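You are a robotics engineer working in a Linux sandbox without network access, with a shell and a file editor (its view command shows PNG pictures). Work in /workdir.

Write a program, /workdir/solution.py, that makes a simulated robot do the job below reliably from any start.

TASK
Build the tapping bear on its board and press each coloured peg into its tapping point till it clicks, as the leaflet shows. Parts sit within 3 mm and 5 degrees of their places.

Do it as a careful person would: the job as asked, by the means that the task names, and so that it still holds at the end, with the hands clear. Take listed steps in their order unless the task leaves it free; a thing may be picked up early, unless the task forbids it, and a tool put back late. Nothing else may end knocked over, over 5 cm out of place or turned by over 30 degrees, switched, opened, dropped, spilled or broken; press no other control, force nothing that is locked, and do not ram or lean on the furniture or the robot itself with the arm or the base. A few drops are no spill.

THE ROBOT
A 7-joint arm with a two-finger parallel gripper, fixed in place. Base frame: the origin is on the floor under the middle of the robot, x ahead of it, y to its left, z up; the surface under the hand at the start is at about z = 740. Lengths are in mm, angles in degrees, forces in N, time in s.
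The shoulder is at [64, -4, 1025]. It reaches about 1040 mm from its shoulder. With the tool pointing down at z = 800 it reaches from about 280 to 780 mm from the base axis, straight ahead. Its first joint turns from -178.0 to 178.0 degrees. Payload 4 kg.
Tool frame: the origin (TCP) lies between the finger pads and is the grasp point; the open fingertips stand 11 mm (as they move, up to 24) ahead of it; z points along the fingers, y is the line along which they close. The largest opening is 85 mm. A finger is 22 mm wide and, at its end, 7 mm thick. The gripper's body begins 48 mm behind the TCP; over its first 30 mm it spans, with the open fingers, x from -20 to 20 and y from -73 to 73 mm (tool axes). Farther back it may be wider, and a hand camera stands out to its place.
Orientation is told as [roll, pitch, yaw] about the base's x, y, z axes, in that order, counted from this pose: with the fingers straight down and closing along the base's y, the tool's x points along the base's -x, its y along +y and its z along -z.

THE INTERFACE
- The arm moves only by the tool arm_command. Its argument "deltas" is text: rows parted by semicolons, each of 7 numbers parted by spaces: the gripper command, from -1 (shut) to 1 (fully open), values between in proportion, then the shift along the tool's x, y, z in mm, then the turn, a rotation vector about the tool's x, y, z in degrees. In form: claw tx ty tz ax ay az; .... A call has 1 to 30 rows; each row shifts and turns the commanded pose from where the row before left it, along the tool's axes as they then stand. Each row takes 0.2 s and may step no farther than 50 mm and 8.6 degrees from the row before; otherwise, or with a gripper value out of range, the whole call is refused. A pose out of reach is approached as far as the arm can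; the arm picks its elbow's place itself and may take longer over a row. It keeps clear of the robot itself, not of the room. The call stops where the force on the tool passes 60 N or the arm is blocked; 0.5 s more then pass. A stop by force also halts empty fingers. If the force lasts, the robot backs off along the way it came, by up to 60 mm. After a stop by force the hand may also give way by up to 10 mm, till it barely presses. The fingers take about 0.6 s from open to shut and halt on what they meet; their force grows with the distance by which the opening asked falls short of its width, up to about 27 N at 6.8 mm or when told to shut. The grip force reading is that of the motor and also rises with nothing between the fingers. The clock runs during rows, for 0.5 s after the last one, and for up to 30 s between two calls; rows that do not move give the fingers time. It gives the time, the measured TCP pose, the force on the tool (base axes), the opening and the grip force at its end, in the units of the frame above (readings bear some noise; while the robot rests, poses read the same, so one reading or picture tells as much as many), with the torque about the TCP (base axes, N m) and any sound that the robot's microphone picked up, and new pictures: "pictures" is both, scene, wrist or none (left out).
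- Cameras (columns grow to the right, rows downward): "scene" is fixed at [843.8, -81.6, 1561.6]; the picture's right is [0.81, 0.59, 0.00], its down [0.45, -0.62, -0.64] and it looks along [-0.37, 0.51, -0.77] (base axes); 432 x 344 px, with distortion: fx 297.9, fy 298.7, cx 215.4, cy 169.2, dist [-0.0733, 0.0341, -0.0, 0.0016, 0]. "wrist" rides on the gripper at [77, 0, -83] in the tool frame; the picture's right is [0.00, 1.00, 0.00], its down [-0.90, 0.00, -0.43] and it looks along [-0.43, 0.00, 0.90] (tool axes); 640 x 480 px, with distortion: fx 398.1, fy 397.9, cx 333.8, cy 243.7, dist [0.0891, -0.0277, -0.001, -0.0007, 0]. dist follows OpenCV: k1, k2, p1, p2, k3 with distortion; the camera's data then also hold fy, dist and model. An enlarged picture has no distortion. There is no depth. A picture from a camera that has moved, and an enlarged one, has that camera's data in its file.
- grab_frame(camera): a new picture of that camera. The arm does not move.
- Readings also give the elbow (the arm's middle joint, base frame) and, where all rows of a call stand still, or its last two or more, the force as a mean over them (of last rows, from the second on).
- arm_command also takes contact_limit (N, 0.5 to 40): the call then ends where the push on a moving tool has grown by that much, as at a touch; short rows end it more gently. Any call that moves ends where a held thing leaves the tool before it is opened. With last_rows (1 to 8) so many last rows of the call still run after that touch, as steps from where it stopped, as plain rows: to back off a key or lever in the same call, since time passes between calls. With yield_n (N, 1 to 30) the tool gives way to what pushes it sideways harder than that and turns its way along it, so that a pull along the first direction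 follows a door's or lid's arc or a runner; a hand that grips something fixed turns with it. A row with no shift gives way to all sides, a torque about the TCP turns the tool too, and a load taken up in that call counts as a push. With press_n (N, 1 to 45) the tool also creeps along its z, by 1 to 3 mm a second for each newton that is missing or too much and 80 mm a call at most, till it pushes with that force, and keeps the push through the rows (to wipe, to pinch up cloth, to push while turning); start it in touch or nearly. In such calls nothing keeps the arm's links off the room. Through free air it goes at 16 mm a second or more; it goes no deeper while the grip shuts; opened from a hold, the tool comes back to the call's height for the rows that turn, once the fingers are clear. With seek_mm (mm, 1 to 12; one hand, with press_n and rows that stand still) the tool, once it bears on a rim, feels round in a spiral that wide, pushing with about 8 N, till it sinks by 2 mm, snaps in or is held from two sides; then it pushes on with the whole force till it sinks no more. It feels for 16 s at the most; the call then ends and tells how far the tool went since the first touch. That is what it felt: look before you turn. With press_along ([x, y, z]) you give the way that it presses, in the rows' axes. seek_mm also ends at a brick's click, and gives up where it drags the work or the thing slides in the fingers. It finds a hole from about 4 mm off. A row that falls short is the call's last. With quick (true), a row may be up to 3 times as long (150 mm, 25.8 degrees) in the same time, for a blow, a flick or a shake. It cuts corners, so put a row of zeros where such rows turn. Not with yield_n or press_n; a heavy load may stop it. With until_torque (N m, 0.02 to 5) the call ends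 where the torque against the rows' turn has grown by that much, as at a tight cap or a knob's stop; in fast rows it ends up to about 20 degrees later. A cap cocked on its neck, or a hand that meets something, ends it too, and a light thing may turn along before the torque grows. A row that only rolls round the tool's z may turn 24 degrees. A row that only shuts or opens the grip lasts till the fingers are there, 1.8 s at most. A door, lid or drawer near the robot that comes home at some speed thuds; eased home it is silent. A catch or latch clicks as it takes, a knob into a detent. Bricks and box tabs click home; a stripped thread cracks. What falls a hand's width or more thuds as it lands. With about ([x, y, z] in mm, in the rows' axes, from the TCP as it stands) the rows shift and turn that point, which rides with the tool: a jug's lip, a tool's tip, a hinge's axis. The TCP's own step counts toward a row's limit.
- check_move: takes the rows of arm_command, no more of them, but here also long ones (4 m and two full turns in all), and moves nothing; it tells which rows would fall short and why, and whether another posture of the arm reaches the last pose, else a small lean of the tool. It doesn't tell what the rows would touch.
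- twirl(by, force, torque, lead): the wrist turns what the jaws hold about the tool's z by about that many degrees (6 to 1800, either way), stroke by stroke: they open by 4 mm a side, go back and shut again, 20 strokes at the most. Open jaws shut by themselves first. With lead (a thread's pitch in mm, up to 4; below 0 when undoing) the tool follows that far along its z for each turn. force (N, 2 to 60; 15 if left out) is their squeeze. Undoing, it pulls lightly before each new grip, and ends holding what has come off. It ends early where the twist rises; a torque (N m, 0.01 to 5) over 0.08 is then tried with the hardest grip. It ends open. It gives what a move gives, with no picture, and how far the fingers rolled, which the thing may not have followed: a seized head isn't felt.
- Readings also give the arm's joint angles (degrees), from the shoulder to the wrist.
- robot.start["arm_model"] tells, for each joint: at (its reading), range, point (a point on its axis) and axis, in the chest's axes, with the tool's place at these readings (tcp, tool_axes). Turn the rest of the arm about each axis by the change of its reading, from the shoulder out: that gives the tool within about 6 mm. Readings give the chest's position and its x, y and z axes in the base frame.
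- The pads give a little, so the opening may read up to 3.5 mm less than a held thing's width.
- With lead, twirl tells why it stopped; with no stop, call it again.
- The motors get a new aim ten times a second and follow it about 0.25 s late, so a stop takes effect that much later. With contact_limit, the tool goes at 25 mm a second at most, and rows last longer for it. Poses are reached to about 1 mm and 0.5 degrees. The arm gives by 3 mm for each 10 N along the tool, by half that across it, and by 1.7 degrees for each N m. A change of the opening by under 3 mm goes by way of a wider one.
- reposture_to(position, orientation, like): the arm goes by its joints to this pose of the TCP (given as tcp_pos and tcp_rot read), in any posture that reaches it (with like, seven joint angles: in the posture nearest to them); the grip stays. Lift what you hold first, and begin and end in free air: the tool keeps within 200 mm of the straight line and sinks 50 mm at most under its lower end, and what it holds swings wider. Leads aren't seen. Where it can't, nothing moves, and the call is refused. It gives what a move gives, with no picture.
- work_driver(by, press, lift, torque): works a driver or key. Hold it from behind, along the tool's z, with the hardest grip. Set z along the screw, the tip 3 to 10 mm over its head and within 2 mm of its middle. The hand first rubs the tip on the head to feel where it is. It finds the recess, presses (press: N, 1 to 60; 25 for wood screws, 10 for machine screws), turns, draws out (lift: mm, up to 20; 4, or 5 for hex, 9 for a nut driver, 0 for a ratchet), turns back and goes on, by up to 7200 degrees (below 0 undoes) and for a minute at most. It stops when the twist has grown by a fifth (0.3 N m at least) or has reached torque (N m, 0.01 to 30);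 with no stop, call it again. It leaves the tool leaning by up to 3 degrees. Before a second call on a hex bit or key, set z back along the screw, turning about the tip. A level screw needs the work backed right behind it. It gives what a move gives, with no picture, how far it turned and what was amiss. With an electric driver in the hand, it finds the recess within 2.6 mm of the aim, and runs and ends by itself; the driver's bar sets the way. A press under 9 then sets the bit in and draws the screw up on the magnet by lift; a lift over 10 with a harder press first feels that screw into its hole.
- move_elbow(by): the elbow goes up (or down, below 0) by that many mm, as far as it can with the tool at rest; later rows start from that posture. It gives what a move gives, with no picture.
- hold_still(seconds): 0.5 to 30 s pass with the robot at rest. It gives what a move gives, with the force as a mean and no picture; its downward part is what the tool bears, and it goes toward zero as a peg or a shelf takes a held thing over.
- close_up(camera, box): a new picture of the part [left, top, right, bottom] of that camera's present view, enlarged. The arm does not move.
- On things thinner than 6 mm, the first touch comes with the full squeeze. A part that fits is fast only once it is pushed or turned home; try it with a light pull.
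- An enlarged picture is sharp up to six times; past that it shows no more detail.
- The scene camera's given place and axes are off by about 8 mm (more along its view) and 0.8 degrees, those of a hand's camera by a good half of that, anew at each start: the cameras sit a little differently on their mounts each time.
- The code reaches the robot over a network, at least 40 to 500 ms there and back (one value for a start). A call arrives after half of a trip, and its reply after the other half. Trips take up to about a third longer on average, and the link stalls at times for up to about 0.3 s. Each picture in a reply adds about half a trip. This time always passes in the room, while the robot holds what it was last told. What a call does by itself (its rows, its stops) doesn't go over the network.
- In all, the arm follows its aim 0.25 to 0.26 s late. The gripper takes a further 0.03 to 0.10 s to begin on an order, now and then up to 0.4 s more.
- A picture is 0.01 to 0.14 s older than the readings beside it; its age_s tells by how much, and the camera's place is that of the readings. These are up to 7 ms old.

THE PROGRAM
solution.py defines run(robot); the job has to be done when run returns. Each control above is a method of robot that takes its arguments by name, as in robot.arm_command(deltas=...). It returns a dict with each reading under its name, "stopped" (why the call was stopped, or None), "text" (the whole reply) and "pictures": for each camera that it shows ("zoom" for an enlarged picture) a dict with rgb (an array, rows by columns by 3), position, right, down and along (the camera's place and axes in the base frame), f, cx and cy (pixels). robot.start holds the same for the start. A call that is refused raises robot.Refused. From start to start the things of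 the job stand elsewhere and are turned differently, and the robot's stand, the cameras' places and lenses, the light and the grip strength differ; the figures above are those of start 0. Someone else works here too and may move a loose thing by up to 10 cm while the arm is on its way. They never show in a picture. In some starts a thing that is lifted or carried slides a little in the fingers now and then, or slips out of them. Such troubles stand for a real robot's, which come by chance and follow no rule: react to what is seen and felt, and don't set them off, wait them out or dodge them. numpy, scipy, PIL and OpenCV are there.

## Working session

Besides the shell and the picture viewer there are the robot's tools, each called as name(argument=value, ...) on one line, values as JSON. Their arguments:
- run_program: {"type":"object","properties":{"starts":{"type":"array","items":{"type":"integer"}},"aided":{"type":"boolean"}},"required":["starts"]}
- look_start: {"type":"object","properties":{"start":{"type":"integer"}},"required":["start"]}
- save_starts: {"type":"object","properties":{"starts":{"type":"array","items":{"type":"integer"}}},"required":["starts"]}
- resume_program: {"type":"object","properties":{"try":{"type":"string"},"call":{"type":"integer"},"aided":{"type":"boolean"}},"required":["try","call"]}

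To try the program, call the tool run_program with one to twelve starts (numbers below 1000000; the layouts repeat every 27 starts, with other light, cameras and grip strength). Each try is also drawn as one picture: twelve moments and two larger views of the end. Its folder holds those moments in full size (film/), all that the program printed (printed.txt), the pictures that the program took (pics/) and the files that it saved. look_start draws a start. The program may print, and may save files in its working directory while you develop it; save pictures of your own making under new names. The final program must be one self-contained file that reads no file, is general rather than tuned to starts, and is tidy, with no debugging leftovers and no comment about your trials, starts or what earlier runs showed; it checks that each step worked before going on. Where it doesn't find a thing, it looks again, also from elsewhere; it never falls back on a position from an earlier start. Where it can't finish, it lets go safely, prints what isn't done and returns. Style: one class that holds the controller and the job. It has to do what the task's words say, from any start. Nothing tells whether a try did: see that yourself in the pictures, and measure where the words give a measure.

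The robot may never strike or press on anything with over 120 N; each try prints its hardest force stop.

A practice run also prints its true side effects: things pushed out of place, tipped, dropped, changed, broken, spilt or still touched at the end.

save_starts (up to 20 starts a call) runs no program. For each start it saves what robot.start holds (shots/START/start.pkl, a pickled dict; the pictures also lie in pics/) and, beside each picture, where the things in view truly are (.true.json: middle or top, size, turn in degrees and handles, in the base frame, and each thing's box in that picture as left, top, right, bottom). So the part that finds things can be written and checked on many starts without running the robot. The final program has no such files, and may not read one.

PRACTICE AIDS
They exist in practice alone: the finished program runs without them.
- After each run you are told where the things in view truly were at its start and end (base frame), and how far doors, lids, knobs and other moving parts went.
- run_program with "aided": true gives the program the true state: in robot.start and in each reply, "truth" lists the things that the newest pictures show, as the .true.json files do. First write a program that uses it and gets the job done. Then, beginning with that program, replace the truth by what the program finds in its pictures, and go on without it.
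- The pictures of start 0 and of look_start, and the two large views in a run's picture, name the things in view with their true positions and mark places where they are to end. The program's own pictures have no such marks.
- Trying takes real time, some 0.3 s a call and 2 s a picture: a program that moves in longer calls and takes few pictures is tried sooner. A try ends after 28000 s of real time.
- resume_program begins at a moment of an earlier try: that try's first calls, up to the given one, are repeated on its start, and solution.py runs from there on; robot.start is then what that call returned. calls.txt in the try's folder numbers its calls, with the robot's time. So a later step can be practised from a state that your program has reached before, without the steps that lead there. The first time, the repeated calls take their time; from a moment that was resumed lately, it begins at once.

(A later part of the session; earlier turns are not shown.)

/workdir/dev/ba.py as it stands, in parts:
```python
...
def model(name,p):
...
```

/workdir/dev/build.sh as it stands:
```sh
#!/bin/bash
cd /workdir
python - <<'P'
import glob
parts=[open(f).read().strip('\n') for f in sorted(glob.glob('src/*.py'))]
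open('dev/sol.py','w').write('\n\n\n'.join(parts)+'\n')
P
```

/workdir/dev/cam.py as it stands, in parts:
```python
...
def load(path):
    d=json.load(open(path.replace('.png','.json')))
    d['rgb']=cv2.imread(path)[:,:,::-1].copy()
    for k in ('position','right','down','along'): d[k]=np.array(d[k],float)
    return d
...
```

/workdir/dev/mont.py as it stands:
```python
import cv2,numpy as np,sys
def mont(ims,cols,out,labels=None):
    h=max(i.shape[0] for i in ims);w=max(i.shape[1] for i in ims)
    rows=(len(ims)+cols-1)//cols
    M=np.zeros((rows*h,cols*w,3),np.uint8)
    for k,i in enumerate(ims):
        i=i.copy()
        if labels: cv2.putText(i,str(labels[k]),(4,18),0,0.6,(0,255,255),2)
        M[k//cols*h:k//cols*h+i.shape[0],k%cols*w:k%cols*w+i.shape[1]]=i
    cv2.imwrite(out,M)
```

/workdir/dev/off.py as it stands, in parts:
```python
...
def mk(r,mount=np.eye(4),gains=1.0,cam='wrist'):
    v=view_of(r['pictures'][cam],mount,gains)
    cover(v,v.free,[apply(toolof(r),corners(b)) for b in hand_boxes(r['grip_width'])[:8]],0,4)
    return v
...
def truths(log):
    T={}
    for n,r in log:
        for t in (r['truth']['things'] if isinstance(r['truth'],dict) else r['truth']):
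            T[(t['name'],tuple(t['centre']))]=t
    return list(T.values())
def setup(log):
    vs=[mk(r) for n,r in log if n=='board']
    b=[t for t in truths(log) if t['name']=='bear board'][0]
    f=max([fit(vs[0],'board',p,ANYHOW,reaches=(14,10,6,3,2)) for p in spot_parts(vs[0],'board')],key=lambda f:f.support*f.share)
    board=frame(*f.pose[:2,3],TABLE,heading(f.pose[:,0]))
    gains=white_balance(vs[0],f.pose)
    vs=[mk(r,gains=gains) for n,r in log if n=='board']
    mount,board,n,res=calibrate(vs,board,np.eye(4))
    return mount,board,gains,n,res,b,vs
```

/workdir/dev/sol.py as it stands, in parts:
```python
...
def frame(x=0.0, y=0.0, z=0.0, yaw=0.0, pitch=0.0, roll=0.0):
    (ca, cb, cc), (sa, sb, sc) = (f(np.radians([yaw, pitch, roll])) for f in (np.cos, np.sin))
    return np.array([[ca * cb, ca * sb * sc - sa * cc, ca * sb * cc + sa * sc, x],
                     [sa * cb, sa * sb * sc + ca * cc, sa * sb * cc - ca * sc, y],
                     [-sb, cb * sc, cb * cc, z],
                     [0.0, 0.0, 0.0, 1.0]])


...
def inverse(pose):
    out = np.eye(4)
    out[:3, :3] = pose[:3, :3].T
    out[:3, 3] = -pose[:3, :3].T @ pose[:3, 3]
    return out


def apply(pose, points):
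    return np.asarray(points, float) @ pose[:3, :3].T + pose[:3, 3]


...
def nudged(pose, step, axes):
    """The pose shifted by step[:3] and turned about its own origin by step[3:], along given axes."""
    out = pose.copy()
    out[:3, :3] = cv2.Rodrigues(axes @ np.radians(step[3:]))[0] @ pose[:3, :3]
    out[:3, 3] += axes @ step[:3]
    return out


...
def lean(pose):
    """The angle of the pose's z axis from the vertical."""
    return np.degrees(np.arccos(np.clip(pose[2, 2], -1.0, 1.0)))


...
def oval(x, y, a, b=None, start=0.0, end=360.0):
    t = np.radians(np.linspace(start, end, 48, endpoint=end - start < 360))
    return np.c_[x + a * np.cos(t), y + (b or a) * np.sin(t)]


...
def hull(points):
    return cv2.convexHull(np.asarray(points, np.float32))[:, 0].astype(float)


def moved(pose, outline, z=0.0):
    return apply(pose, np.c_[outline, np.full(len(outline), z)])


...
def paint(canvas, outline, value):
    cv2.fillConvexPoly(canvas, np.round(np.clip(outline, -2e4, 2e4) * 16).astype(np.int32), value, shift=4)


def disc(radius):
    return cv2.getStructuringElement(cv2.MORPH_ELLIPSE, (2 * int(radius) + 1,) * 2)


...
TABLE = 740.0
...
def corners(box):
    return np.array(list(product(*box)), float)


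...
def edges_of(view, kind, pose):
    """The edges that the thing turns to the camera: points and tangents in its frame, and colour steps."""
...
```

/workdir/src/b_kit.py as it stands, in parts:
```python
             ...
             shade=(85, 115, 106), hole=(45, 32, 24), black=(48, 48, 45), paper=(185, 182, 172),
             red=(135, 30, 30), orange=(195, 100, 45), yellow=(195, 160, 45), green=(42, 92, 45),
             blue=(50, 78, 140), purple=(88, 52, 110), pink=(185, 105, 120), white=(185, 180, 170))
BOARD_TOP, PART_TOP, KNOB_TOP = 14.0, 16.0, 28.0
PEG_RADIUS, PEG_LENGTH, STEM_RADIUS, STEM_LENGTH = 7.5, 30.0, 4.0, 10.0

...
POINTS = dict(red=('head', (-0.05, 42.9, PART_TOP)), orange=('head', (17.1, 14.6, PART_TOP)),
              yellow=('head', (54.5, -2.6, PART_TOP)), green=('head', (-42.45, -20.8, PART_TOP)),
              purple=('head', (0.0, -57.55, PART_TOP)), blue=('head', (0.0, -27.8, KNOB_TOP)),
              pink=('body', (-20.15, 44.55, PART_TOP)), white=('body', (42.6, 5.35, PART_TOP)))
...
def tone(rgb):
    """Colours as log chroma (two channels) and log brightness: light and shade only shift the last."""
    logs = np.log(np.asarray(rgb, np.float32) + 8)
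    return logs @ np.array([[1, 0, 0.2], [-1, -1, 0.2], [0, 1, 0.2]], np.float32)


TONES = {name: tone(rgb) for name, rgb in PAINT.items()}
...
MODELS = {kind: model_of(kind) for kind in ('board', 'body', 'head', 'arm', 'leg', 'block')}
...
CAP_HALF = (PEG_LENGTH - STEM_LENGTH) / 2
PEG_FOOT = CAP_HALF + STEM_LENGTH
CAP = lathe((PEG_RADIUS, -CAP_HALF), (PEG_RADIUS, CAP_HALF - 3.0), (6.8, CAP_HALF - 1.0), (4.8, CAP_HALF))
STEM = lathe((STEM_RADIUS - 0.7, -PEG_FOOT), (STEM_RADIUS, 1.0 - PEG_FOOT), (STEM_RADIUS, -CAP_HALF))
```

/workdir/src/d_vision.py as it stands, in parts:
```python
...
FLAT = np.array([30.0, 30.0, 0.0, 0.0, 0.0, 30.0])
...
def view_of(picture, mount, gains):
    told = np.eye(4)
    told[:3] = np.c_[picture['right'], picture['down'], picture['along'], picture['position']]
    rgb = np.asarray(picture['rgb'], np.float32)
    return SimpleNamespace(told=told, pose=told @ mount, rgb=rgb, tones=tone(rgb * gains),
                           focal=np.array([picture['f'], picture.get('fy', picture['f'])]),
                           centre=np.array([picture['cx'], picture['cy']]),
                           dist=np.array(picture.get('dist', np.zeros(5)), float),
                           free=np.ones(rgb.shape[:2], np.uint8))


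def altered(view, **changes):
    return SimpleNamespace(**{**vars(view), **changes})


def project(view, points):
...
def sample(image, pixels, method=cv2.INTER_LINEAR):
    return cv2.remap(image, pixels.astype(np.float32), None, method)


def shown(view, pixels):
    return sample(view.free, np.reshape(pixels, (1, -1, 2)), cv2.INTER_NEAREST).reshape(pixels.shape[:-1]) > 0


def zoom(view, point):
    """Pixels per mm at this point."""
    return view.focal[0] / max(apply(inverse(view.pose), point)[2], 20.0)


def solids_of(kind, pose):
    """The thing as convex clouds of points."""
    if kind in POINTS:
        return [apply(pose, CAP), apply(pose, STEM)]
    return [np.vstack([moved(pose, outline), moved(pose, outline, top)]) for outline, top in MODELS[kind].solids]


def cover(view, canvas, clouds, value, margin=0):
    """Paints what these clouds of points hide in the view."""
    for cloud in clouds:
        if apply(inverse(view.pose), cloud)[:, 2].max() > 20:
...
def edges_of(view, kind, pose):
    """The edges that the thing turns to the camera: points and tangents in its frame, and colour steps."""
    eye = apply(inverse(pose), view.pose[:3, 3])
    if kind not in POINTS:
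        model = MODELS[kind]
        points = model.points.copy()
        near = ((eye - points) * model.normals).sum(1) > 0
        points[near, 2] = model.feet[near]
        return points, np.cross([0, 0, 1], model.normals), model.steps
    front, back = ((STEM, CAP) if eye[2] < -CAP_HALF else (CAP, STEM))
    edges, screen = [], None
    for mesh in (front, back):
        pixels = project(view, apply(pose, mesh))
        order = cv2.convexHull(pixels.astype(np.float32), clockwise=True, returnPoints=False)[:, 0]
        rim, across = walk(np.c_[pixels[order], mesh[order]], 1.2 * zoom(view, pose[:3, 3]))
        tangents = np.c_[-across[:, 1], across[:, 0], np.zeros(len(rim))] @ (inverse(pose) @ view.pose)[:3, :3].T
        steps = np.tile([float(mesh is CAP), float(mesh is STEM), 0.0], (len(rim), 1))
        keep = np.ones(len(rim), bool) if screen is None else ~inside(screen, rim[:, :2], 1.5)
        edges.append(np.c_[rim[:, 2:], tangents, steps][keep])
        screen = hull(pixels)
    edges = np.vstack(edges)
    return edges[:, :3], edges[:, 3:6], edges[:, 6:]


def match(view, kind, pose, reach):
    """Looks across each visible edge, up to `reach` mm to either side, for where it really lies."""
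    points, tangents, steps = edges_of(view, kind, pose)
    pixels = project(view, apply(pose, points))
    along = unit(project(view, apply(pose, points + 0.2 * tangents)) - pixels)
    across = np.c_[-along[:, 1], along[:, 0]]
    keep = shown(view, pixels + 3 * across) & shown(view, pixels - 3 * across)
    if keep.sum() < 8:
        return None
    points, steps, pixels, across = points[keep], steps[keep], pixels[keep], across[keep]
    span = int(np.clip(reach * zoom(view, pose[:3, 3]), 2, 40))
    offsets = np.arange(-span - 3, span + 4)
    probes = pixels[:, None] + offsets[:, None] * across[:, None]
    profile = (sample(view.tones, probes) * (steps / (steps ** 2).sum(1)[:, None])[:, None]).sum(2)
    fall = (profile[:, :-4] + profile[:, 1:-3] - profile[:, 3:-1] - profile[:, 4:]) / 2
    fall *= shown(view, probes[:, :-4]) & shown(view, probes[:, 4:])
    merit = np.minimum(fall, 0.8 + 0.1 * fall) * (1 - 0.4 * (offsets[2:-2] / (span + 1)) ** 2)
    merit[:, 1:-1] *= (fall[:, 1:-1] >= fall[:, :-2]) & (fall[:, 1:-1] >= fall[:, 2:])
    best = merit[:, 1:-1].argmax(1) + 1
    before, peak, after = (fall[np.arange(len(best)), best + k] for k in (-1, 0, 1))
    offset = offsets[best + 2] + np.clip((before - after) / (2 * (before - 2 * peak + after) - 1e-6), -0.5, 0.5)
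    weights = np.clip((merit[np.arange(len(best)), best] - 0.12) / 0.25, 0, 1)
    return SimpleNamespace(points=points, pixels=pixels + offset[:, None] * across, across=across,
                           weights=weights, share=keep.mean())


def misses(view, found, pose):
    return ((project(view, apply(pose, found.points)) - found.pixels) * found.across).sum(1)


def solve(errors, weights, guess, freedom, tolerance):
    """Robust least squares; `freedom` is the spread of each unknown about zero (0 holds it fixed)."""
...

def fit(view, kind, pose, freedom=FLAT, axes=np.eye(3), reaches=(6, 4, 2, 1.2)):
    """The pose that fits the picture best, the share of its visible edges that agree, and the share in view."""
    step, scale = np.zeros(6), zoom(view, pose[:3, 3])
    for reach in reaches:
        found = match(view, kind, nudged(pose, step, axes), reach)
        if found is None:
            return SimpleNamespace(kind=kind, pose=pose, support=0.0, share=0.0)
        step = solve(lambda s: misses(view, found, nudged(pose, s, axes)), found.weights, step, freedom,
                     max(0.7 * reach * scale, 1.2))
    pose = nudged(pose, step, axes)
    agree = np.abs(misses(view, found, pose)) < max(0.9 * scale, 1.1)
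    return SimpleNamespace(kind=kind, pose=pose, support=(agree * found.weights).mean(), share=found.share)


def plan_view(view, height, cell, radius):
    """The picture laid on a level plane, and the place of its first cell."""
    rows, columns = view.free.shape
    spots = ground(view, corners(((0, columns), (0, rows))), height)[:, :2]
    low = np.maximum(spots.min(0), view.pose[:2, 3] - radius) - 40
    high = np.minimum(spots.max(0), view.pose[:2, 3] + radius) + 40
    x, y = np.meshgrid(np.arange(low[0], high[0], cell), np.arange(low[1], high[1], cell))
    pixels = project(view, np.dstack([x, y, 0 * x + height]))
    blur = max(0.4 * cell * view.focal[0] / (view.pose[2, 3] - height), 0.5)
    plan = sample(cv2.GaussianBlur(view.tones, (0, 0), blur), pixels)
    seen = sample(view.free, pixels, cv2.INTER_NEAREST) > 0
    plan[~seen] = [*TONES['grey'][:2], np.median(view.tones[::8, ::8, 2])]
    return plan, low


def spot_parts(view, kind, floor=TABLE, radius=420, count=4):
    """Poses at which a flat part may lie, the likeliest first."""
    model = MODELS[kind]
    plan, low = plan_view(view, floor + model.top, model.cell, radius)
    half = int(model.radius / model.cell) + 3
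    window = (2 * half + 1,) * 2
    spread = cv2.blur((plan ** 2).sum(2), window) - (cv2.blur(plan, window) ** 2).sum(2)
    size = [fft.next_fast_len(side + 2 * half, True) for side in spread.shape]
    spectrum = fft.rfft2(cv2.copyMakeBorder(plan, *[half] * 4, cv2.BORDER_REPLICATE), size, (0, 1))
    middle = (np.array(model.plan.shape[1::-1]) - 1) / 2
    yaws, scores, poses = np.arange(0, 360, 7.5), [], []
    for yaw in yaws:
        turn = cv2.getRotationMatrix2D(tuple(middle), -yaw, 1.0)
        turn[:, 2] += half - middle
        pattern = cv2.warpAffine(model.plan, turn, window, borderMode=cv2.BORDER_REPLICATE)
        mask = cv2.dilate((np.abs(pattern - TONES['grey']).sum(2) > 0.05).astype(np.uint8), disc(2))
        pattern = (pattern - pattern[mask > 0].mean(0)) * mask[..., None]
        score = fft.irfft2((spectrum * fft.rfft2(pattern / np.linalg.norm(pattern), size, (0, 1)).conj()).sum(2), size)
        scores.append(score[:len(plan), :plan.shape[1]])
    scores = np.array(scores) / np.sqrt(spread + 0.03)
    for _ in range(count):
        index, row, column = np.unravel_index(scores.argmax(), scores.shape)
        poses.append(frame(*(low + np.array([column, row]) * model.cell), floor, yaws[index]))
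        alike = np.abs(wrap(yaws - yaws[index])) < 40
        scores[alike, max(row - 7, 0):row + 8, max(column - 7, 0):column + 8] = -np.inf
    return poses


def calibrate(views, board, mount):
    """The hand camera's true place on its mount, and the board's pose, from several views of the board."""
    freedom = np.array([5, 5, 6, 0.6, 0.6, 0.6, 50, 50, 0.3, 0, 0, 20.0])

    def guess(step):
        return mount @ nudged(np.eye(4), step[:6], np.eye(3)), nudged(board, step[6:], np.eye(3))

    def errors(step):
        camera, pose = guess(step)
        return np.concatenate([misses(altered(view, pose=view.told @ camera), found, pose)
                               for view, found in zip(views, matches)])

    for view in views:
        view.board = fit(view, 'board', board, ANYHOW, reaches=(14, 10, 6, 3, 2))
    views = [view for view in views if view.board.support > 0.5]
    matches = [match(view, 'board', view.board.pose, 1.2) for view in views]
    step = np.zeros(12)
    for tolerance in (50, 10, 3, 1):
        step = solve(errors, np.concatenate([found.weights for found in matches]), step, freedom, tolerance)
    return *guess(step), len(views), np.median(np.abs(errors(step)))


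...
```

View /workdir/dev/m1.png

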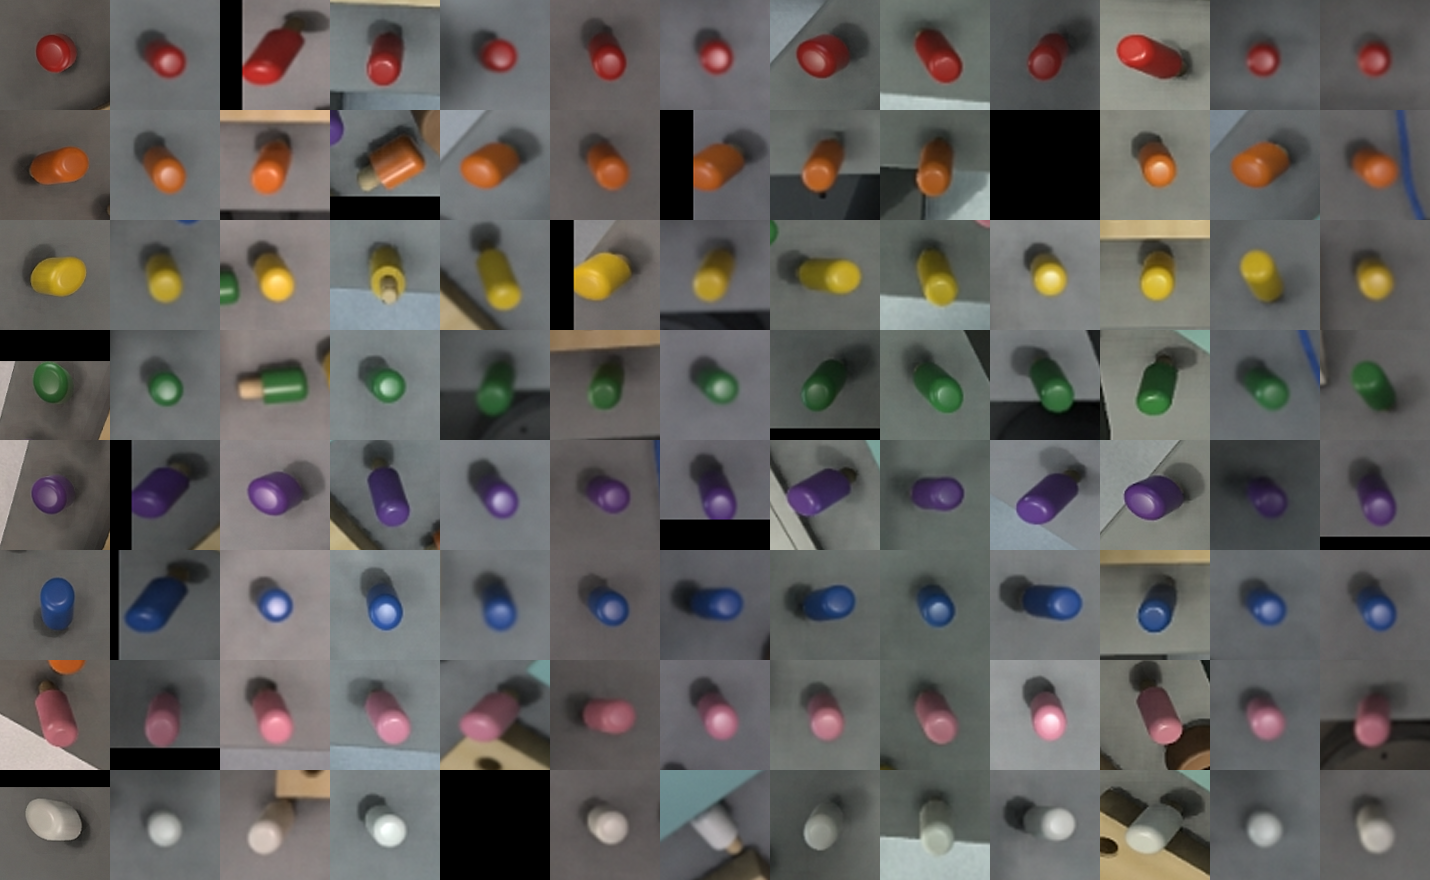

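```bash
cd /workdir && python - <<'E'
s=open('src/d_vision.py').read()
old=s[s.index('def fit('):s.index('def plan_view(')]
new='''def fit(views, kind, pose, freedom=FLAT, axes=np.eye(3), reaches=(6, 4, 2, 1.2)):
    """The pose that fits the pictures best, the share of its visible edges that agree, and the share in view."""
    def errors(step):
        return np.concatenate([misses(view, found, nudged(pose, step, axes)) for view, found in matches])

    step, scale = np.zeros(6), max(zoom(view, pose[:3, 3]) for view in views)
    for reach in reaches:
        matches = [(view, match(view, kind, nudged(pose, step, axes), reach)) for view in views]
        matches = [(view, found) for view, found in matches if found]
        if not matches:
            return SimpleNamespace(kind=kind, pose=pose, support=0.0, share=0.0)
        weights = np.concatenate([found.weights for _, found in matches])
        step = solve(errors, weights, step, freedom, max(0.7 * reach * scale, 1.2))
    return SimpleNamespace(kind=kind, pose=nudged(pose, step, axes), share=max(found.share for _, found in matches),
                           support=(weights * (np.abs(errors(step)) < max(0.9 * scale, 1.1))).mean())


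'''
s=s.replace(old,new).replace("view.board = fit(view, 'board'","view.board = fit([view], 'board'")
s=s.replace('''def calibrate(''','''def peg_view(view, colour):
    """The view with, in place of its tones, how much each pixel looks like this peg's cap and like its stem."""
    groups = {name: (name,) for name in POINTS} | dict(white=('grey',), teal=('teal',), wood=('cream', 'brown'))
    if view.distances is None:
        view.distances = {name: np.min([cv2.magnitude(*cv2.split(view.tones[..., :2] - TONES[member][:2]))
                                        for member in group], 0) for name, group in groups.items()}

    def likeness(name):
        rest = np.min([distance for other, distance in view.distances.items() if other != name], 0)
        return np.clip(2 * rest / (rest + view.distances[name] + 1e-6) - 0.5, 0, 1)

    cap, stem = likeness(colour), likeness('wood')
    if colour == 'white':
        light = cv2.GaussianBlur(view.tones[..., 2], (0, 0), 0.8)
        span = int(np.clip(13 * view.focal[0] / (view.pose[2, 3] - TABLE), 8, 45))
        around = cv2.morphologyEx(light, cv2.MORPH_OPEN, np.ones((2 * span + 1,) * 2, np.uint8))
        plain = np.median(light[(cap > 0.8) & (view.free > 0)][::7]) if cap.mean() > 0.05 else 0.0
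        cap = np.clip(2 * cap, 0, 1) * np.clip((light - np.maximum(around, plain - 0.1) - 0.04) / 0.2, 0, 1)
    return altered(view, tones=np.dstack([cap, stem, 0 * cap]))


def peg_rests(floor):
    """The ways in which a peg can rest: on its stem, on its head, or on its side."""
    return ([frame(z=floor + PEG_FOOT), frame(z=floor + CAP_HALF, roll=180)]
            + [frame(z=floor + PEG_RADIUS, yaw=yaw, pitch=90) for yaw in range(0, 360, 15)])


def peg_scores(view, pose, spots):
    """How well the peg, shifted to each of the spots, covers what looks like it in a peg view."""
    scale = zoom(view, pose[:3, 3])
    shrink = min(1.0, 1.5 / scale)
    middle = project(view, pose[:3, 3])
    places = (project(view, pose[:3, 3] + spots) - middle) * shrink
    half, slack = int(27 * scale * shrink), int(min(np.abs(places).max() + 2, 120))
    cap, stem = np.zeros((2, 2 * half + 1, 2 * half + 1), np.float32)
    for canvas, mesh in ((cap, CAP), (stem, STEM)):
        paint(canvas, hull((project(view, apply(pose, mesh)) - middle) * shrink + half), 1.0)
    front, back = (stem, cap) if apply(inverse(pose), view.pose[:3, 3])[2] < -CAP_HALF else (cap, stem)
    back *= 1 - front
    around = cv2.dilate(cap + stem, disc(3 * scale * shrink)) - cap
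    span = np.arange(-half - slack, half + slack + 1) / shrink
    pixels = np.dstack(np.meshgrid(span, span)) + middle
    looks = sample(view.tones, pixels) * shown(view, pixels)[..., None]
    scores = (cv2.matchTemplate(looks[..., 0], cap - around, cv2.TM_CCORR)
              + cv2.matchTemplate(looks[..., 1] - 0.4, stem, cv2.TM_CCORR))
    return sample(scores, places + slack), (cap + 0.6 * stem).sum()


def place_peg(views, colour, spot, floor, reach):
    """The resting pose near a spot that best explains these peg views."""
    span = np.linspace(-reach, reach, 41)
    spots = np.dstack([*np.meshgrid(span, span), np.zeros((41, 41))])
    options = []
    for rest in peg_rests(floor):
        pose = frame(*spot[:2]) @ rest
        scores, areas = np.array([peg_scores(view, pose, spots) for view in views], object).T
        scores = scores.sum() / (0.5 * areas.sum() + 0.5 * max(areas.sum(), 0))
        options.append((scores.max(), frame(*spots.reshape(-1, 3)[scores.argmax()]) @ pose))
    score, pose = max(options, key=lambda option: option[0])
    found = fit(views, colour, pose, np.array([2, 2, 0, 0, 0, 8.0 * (45 < lean(pose) < 135)]), reaches=(2, 1.2))
    found.score = score
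    return found


def spot_pegs(view, count=3):
    """Places at which a peg view shows a blob of a cap's size."""
    plan, low = plan_view(view, TABLE + 15, 2.0, 420, np.zeros(3))
    blobs = cv2.GaussianBlur(plan[..., 0], (0, 0), 2.2) - cv2.GaussianBlur(plan[..., 0], (0, 0), 7.0)
    rows, columns = np.nonzero((blobs > 0.2) & (blobs == cv2.dilate(blobs, disc(7))))
    return [low + 2.0 * np.array([columns[i], rows[i]]) for i in np.argsort(-blobs[rows, columns])[:count]]


def calibrate(''')
s=s.replace("def plan_view(view, height, cell, radius):","def plan_view(view, height, cell, radius, unseen):")
s=s.replace("""    seen = sample(view.free, pixels, cv2.INTER_NEAREST) > 0
    plan[~seen] = [*TONES['grey'][:2], np.median(view.tones[::8, ::8, 2])]
""","""    plan[~shown(view, pixels)] = unseen
""")
s=s.replace("plan_view(view, floor + model.top, model.cell, radius)","plan_view(view, floor + model.top, model.cell, radius,\n                          [*TONES['grey'][:2], np.median(view.tones[::8, ::8, 2])])")
s=s.replace("""    return sample(view.free, np.reshape(pixels, (1, -1, 2)), cv2.INTER_NEAREST).reshape(pixels.shape[:-1]) > 0""","""    return sample(view.free, pixels.reshape(len(pixels), -1, 2), cv2.INTER_NEAREST).reshape(pixels.shape[:-1]) > 0""")
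s=s.replace("free=np.ones(rgb.shape[:2], np.uint8))","free=np.ones(rgb.shape[:2], np.uint8), distances=None)")
s=s.replace("""        scores, areas = np.array([peg_scores(view, pose, spots) for view in views], object).T
        scores = scores.sum() / (0.5 * areas.sum() + 0.5 * max(areas.sum(), 0))
""","""        scores = np.mean([peg_scores(view, pose, spots) for view in views], 0)
""")
s=s.replace("return sample(scores, places + slack), (cap + 0.6 * stem).sum()","return sample(scores, places + slack) / np.sqrt((cap + 0.6 * stem).sum()) / (16 * scale * shrink)")
open('src/d_vision.py','w').write(s)
s=open('src/b_kit.py').read().replace("red=(135, 30, 30)","red=(140, 38, 36)").replace("orange=(195, 100, 45)","orange=(195, 100, 42)").replace("purple=(88, 52, 110)","purple=(84, 54, 110)").replace("pink=(185, 105, 120)","pink=(182, 108, 120)").replace("green=(42, 92, 45)","green=(46, 92, 48)")
open('src/b_kit.py','w').write(s)
E
sed -i 's/fit(vs\[0\],/fit(vs[:1],/' dev/off.py; dev/build.sh
cat > dev/t7.py <<'E'
from off import *
cal=pickle.load(open('dev/cal.pkl','rb'))
good={c:[] for c in POINTS};bad={c:[] for c in POINTS};tiles=[];labs=[]
for d in sorted(cal)[1:]:
    log=pickle.load(open(d+'/log.pkl','rb'))[1]
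    mount,board,gains=cal[d];T=truths(log);t0=time.time()
    vs=[mk(r,mount,gains) for n,r in log[3:7]]
    for c in POINTS:
        t=[t for t in T if t['name']==c+' peg']
        if not t: continue
        t=t[0];p=np.array(t['centre'])
        for v in vs:
            pv=peg_view(v,c);hit=False
            for s in spot_pegs(pv):
                f=place_peg([pv],c,s,740,12)
                e=np.linalg.norm(f.pose[:2,3]-p[:2])
                if e<14:
                    hit=True;good[c].append((f.score,f.support,e,abs(lean(f.pose)-t['tilt'])>20))
                else:
                    bad[c].append((f.score,f.support))
                    if f.score>0.45:
                        u=project(v,f.pose[:3,3]);g=np.dstack(np.meshgrid(np.linspace(-30,30,130),np.linspace(-30,30,130)))*zoom(v,f.pose[:3,3])+u
                        tiles.append(sample(v.rgb,g).astype(np.uint8)[:,:,::-1]);labs.append(f'{c[:3]}{f.score:.2f} {f.support:.1f}')
            if not hit and shown(v,project(v,p)+corners(((-12,12),(-12,12)))).all(): print('miss',d,c)
    print(d,round(time.time()-t0,1))
for c in POINTS:
    g=np.array(good[c]);b=np.array(bad[c]+[(0,0)])
    print(c,len(g),'score',np.percentile(g[:,0],[0,10,50,100]),'sup',np.percentile(g[:,1],[0,10,50]),'err',np.percentile(g[:,2],[50,90,100]),'wrongrest',g[:,3].sum(),'| bad',len(b),np.percentile(b[:,0],[50,90,100]),np.percentile(b[:,1],[50,90,100]))
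mont(tiles,12,'dev/m1.png',labs)
E
timeout 550 python -u dev/t7.py
```

```text
miss runs/007_start1 blue
runs/007_start1 15.1
miss runs/007_start12 blue
runs/007_start12 8.9
miss runs/007_start14 blue
runs/007_start14 11.1
runs/007_start15 10.7
runs/007_start17 12.5
runs/007_start20 11.0
runs/007_start25 10.3
miss runs/007_start3 blue
runs/007_start3 11.0
miss runs/007_start4 blue
runs/007_start4 10.3
runs/007_start6 10.1
miss runs/007_start8 blue
runs/007_start8 9.2
miss runs/007_start9 blue
runs/007_start9 10.0
red 17 score [0.22 0.26 0.43 0.87] sup [0.39 0.42 0.5 ] err [1.17 2.56 3.14] wrongrest 0.0 | bad 14 [0.66 0.69 0.75] [0.3  0.36 0.39]
orange 14 score [0.35 0.46 0.62 0.86] sup [0.32 0.35 0.45] err [3.28 5.01 6.66] wrongrest 0.0 | bad 40 [0.56 0.97 1.03] [0.33 0.37 0.39]
yellow 15 score [0.28 0.45 0.63 0.93] sup [0.39 0.4  0.51] err [1.57 3.2  3.74] wrongrest 1.0 | bad 22 [0.79 0.87 0.91] [0.35 0.39 0.41]
green 20 score [0.1  0.41 0.61 0.87] sup [0.16 0.42 0.58] err [1.35 3.98 5.5 ] wrongrest 1.0 | bad 5 [0.42 0.6  0.65] [0.08 0.29 0.33]
purple 19 score [0.23 0.45 0.64 0.87] sup [0.25 0.49 0.67] err [1.14 1.89 3.23] wrongrest 0.0 | bad 3 [0.47 0.55 0.57] [0.16 0.3  0.33]
blue 12 score [0.42 0.62 0.68 0.88] sup [0.53 0.56 0.72] err [1.46 2.65 2.97] wrongrest 0.0 | bad 64 [0.76 0.85 0.97] [0.33 0.56 0.97]
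pink 20 score [0.58 0.63 0.82 1.01] sup [0.19 0.71 0.93] err [1.43 3.33 4.18] wrongrest 1.0 | bad 98 [0.5  0.83 0.96] [0.36 0.79 0.93]
white 16 score [0.26 0.29 0.59 0.82] sup [0.17 0.21 0.45] err [1.89 7.15 8.43] wrongrest 2.0 | bad 122 [0.47 0.81 1.02] [0.26 0.43 0.65]
```

```bash
cd /workdir && cat > dev/t8.py <<'E'
from off import *
cal=pickle.load(open('dev/cal.pkl','rb'))
tiles=[]
for d in ['runs/007_start14','runs/007_start12','runs/007_start9','runs/007_start20']:
    log=pickle.load(open(d+'/log.pkl','rb'))[1]
    mount,board,gains=cal[d];T=truths(log)
    vs=[mk(r,mount,gains) for n,r in log]
    row=[];row2=[]
    for c in POINTS:
        t=[t for t in T if t['name']==c+' peg'][0];p=np.array(t['centre'])
        v=max([v for v in vs if shown(v,project(v,p)+corners(((-12,12),(-12,12)))).all()] or vs,key=lambda v:zoom(v,p))
        pv=peg_view(v,c);f=place_peg([pv],c,p,740,12)
        z=zoom(v,p);u=project(v,p);N=170
        g=np.dstack(np.meshgrid(np.linspace(-25,25,N),np.linspace(-25,25,N)))*z+u
        a=sample(v.rgb,g).astype(np.uint8)[:,:,::-1].copy();b=(sample(pv.tones,g)*255).astype(np.uint8)[:,:,[2,0,1]].copy()
        for q in project(v,apply(f.pose,edges_of(v,c,f.pose)[0])):
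            q=((q-u)/z+25)/50*(N-1)
            for im in(a,b): cv2.circle(im,tuple(np.round(q).astype(int)),1,(255,255,255) if im is b else (255,255,0),-1)
        cv2.putText(b,f'{f.score:.2f} {f.support:.2f}',(2,14),0,.5,(255,255,0))
        row.append(a);row2.append(b)
    tiles+=row+row2
mont(tiles,8,'dev/m1.png')
E
python dev/t8.py
```

```text
(no output)
```

View /workdir/dev/m1.png

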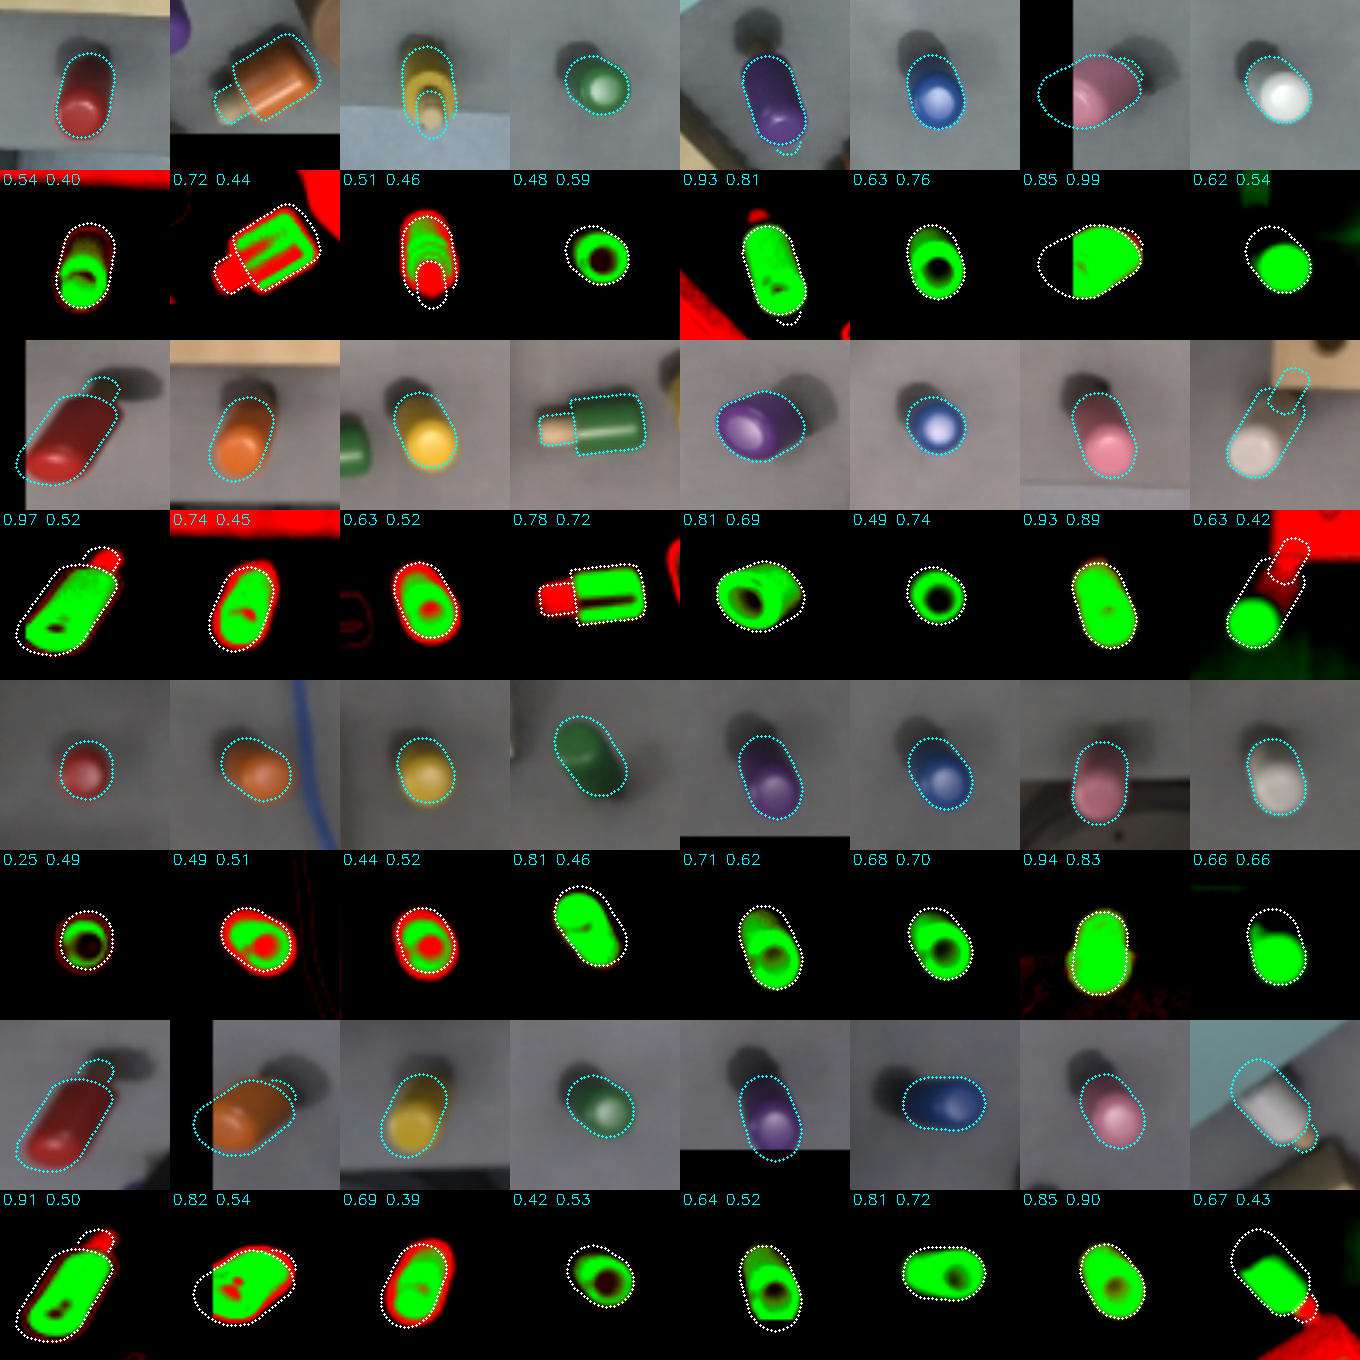

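```bash
cd /workdir && python - <<'E'
s=open('src/d_vision.py').read()
old=s[s.index('def peg_view('):s.index('def calibrate(')]
new='''def likeness(view, name):
    """How surely each pixel's hue is that of this peg (or of wood) and of nothing else in the kit."""
    if view.distances is None:
        groups = {peg: (peg,) for peg in POINTS} | dict(white=('grey',), teal=('teal',), wood=('cream', 'brown'))
        view.distances = {group: np.min([cv2.magnitude(*cv2.split(view.tones[..., :2] - TONES[colour][:2]))
                                         for colour in colours], 0) for group, colours in groups.items()}
    rest = np.min([distance for other, distance in view.distances.items() if other != name], 0)
    return np.clip(3 * rest / (rest + view.distances[name] + 1e-6) - 1, 0, 1)


def peg_looks(view, colour):
    """How much each pixel looks like this peg's cap, and how much like its stem."""
    scale = min(view.focal[0] / (view.pose[2, 3] - TABLE - 20), 3.0)
    cap = likeness(view, colour)
    if colour == 'white':
        light = cv2.GaussianBlur(view.tones[..., 2], (0, 0), 0.8)
        around = cv2.morphologyEx(light, cv2.MORPH_OPEN, np.ones((2 * int(13 * scale) + 1,) * 2, np.uint8))
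        plain = np.median(light[cap > 0.8][::7]) if cap.mean() > 0.1 else 0.0
        cap = cap * np.clip((light - np.maximum(around, plain - 0.1) - 0.04) / 0.2, 0, 1)
    if colour == 'pink':
        cap = cap * (1 - cv2.dilate(cv2.blur(likeness(view, 'red'), (3, 3)), disc(3 * scale)))
    cap = cv2.morphologyEx(cap * (view.free > 0) * (view.rings != list(POINTS).index(colour) + 1),
                           cv2.MORPH_CLOSE, disc(5 * scale))
    if colour in ('red', 'orange', 'yellow'):
        cap = cv2.dilate(cap, disc(1))
    stem = np.where(view.wood > 0, 0.3, likeness(view, 'wood')) * (1 - cv2.dilate(cap, disc(1)))
    return np.dstack([cap, stem * (view.free > 0)]).astype(np.float32)


def spot_pegs(view, looks, count=4):
    """Places at which the view shows a blob of a cap's colour and size."""
    plan, low = plan_view(altered(view, tones=looks), TABLE + 15, 2.0, 420, 0.0)
    plan = cv2.morphologyEx(plan[..., 0], cv2.MORPH_TOPHAT, disc(7))
    blobs = cv2.GaussianBlur(plan, (0, 0), 2.2) - cv2.GaussianBlur(plan, (0, 0), 7.0)
    rows, columns = np.nonzero((blobs > 0.22) & (blobs == cv2.dilate(blobs, disc(7))))
    return [low + 2.0 * np.array([columns[i], rows[i]]) for i in np.argsort(-blobs[rows, columns])[:count]]


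def peg_overlap(view, looks, colour, pose, shifts):
    """For each shift of the peg: the area that it shares with its looks, and the mean of the two areas."""
    scale = zoom(view, pose[:3, 3])
    shrink = min(1.0, 1.5 / scale)
    middle = project(view, pose[:3, 3])
    places = (project(view, pose[:3, 3] + shifts) - middle) * shrink
    half, slack = int(30 * scale * shrink), int(min(np.abs(places).max() + 2, 120))
    cap, stem, lit = np.zeros((3, 2 * half + 1, 2 * half + 1), np.float32)
    skin = apply(pose, CAP)
    for canvas, cloud in ((cap, skin), (stem, apply(pose, STEM)), (lit, skin[skin[:, 2] > skin[:, 2].max() - 8])):
        paint(canvas, hull((project(view, cloud) - middle) * shrink + half), 1.0)
    stem *= 1 - cap
    around = cv2.dilate(cap + stem, disc(5 * scale * shrink))
    if colour == 'white':
        around, cap = around - 0.7 * (cap - lit), lit + 0.3 * (cap - lit)
    span = np.arange(-half - slack, half + slack + 1) / shrink
    patch = sample(looks, np.dstack(np.meshgrid(span, span)) + middle)
    on_cap, on_stem, near = (sample(cv2.matchTemplate(patch[..., channel], pattern, cv2.TM_CCORR), places + slack)
                             for channel, pattern in ((0, cap), (1, stem), (0, around)))
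    return on_cap + on_stem, (cap.sum() + near + 0.6 * stem.sum() + 1.4 * on_stem) / 2 - 0.15 * on_stem


def place_peg(views, looks, colour, spot, floor, reach):
    """The peg's resting pose near a spot: on its stem, on its head or on its side, as the views show it."""
    span = np.linspace(-reach, reach, 41)
    shifts = np.dstack([*np.meshgrid(span, span), np.zeros((41, 41))])
    rests = ([frame(z=PEG_FOOT), frame(z=CAP_HALF, roll=180)]
             + [frame(z=PEG_RADIUS, yaw=yaw, pitch=90) for yaw in range(0, 360, 15)])
    options = []
    for rest in rests:
        pose = frame(*spot[:2], floor) @ rest
        shared, whole = np.sum([peg_overlap(*pair, colour, pose, shifts) for pair in zip(views, looks)], 0)
        options.append(((shared / whole).max(), frame(*shifts.reshape(-1, 3)[(shared / whole).argmax()]) @ pose))
    score, pose = max(options, key=lambda option: option[0])
    found = fit(views, colour, pose, np.array([1.5, 1.5, 0, 0, 0, 8.0 * (45 < lean(pose) < 135)]), reaches=(2, 1.5))
    return altered(found, score=score)


'''
s=s.replace(old,new)
s=s.replace("free=np.ones(rgb.shape[:2], np.uint8), distances=None)","free=blank + 1, wood=blank.copy(), rings=blank.copy(), distances=None)")
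s=s.replace("""    rgb = np.asarray(picture['rgb'], np.float32)
    return SimpleNamespace(told=told, pose=told @ mount, rgb=rgb, tones=tone(rgb * gains),""","""    rgb = (picture['rgb'] * gains).astype(np.float32)
    blank = np.zeros(rgb.shape[:2], np.uint8)
    return SimpleNamespace(told=told, pose=told @ mount, rgb=rgb, tones=tone(rgb),""")
s=s.replace("""def altered(view, **changes):
    return SimpleNamespace(**{**vars(view), **changes})""","""def altered(record, **changes):
    return SimpleNamespace(**{**vars(record), **changes})""")
s=s.replace("""        steps = np.tile([float(mesh is CAP), float(mesh is STEM), 0.0], (len(rim), 1))
""","""        steps = np.zeros((len(rim), 3))
""")
s=s.replace("""    profile = (sample(view.tones, probes) * (steps / (steps ** 2).sum(1)[:, None])[:, None]).sum(2)
""","""    if kind in POINTS:
        rgb = sample(view.rgb, probes) / 100
        tones = rgb - rgb.mean(2, keepdims=True) * (0.4 if kind == 'white' else 0.85)
        steps = tones[:, :3].mean(1) - tones[:, -3:].mean(1)
    else:
        tones = sample(view.tones, probes)
    profile = (tones * (steps / np.maximum((steps ** 2).sum(1), 0.006)[:, None])[:, None]).sum(2)
""")
open('src/d_vision.py','w').write(s)
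s=open('src/b_kit.py').read().replace("red=(140, 38, 36)","red=(140, 44, 42)").replace("STEM_LENGTH = 7.5, 30.0, 4.0, 10.0","STEM_LENGTH = 7.4, 30.0, 4.2, 10.0")
open('src/b_kit.py','w').write(s)
for f in('dev/t7.py','dev/t8.py'):
    s=open(f).read().replace('pv=peg_view(v,c)','pv=peg_looks(v,c)').replace('spot_pegs(pv)','spot_pegs(v,pv)').replace('place_peg([pv],','place_peg([v],[pv],').replace('sample(pv.tones,g)','sample(np.dstack([pv,0*pv[...,0]]),g)')
    open(f,'w').write(s)
E
cat >> dev/off.py <<'E'
def mark(v,T):
    for t in T:
        k=t['name'].split()[-1]
        if k in MODELS:
            P=frame(*t['centre'][:2],740,t['yaw'])
            cover(v,v.wood,solids_of(k,P),1,2)
            for i,(c,(part,p)) in enumerate(POINTS.items()):
                if part==k: cover(v,v.rings,[moved(P,oval(p[0],p[1],12),p[2])],i+1)
    return v
E
sed -i 's/vs=\[mk(r,mount,gains) for/vs=[mark(mk(r,mount,gains),T) for/' dev/t7.py dev/t8.py; dev/build.sh; python dev/t8.py
```

```text
(no output)
```

View /workdir/dev/m1.png

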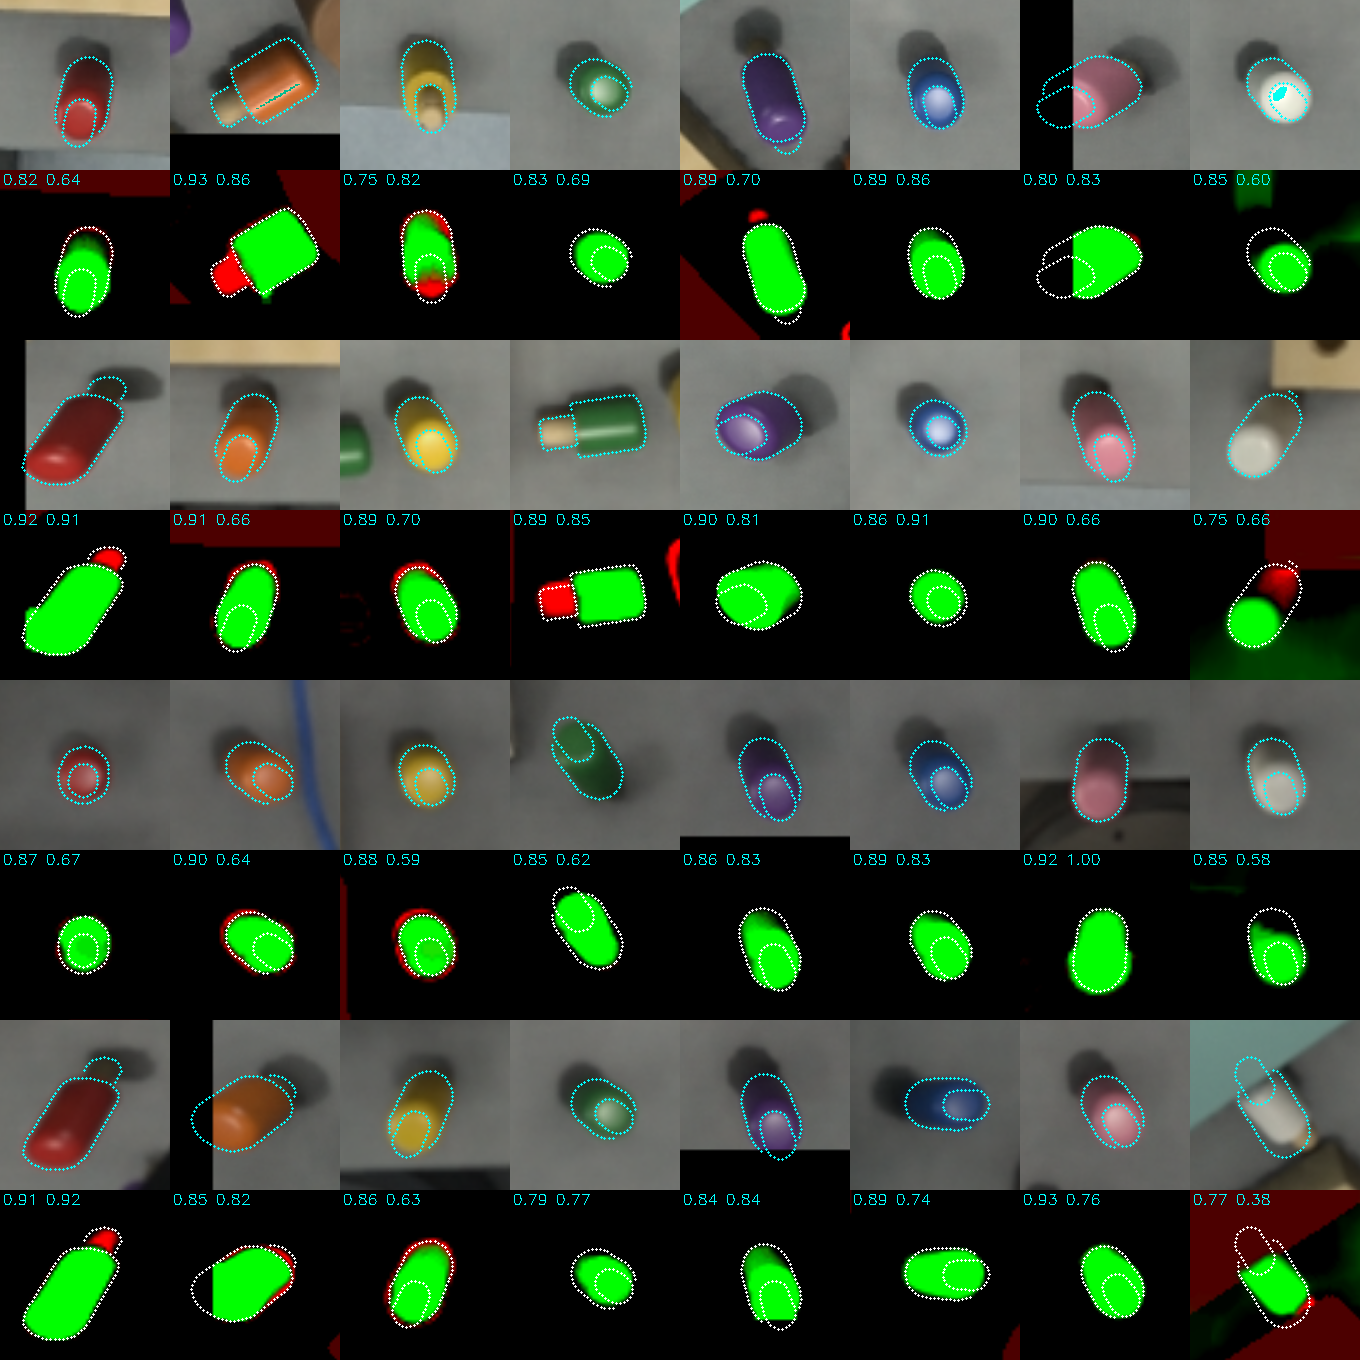

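```bash
cd /workdir && python - <<'E'
s=open('src/d_vision.py').read()
s=s.replace("""        options.append(((shared / whole).max(), frame(*shifts.reshape(-1, 3)[(shared / whole).argmax()]) @ pose))
""","""        scores = shared / whole - 0.05 * (lean(pose) > 45)
        options.append((scores.max(), frame(*shifts.reshape(-1, 3)[scores.argmax()]) @ pose))
""")
open('src/d_vision.py','w').write(s)
E
sed -i 's/f.score>0.45/f.score>0.6/; s/sample(v.rgb,g).astype/sample(v.rgb,g).clip(0,255).astype/' dev/t7.py dev/t8.py; dev/build.sh; timeout 550 python -u dev/t7.py
```

```text
runs/007_start1 17.7
runs/007_start12 14.6
runs/007_start14 16.0
runs/007_start15 13.7
runs/007_start17 16.6
runs/007_start20 16.6
runs/007_start25 17.1
runs/007_start3 17.5
runs/007_start4 14.0
runs/007_start6 18.6
runs/007_start8 14.5
runs/007_start9 15.5
red 18 score [0.21 0.76 0.87 0.92] sup [0.59 0.64 0.85] err [1.31 2.35 3.03] wrongrest 0.0 | bad 4 [0.32 0.62 0.75] [0.15 0.4  0.51]
orange 14 score [0.7  0.82 0.87 0.9 ] sup [0.83 0.85 0.96] err [1.54 3.79 6.33] wrongrest 0.0 | bad 79 [0.43 0.6  0.71] [0.3  0.66 0.92]
yellow 15 score [0.48 0.73 0.87 0.92] sup [0.65 0.73 0.94] err [1.46 1.79 2.62] wrongrest 1.0 | bad 8 [0.33 0.44 0.64] [0.19 0.38 0.49]
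green 19 score [0.39 0.67 0.82 0.87] sup [0.67 0.71 0.93] err [1.21 2.87 4.09] wrongrest 0.0 | bad 1 [0. 0. 0.] [0. 0. 0.]
purple 20 score [0.35 0.58 0.81 0.88] sup [0.16 0.77 1.  ] err [1.34 2.23 4.63] wrongrest 0.0 | bad 1 [0. 0. 0.] [0. 0. 0.]
blue 19 score [0.54 0.77 0.85 0.89] sup [0.75 0.81 0.94] err [1.35 1.91 2.99] wrongrest 0.0 | bad 91 [0.73 0.76 0.8 ] [0.31 0.49 0.63]
pink 20 score [0.53 0.65 0.9  0.94] sup [0.6  0.81 0.97] err [1.31 2.25 3.82] wrongrest 0.0 | bad 102 [0.68 0.77 0.9 ] [0.43 0.87 1.  ]
white 16 score [0.52 0.54 0.8  0.92] sup [0.47 0.53 0.68] err [1.65 4.37 7.77] wrongrest 2.0 | bad 174 [0.6  0.74 0.86] [0.28 0.53 0.67]
```

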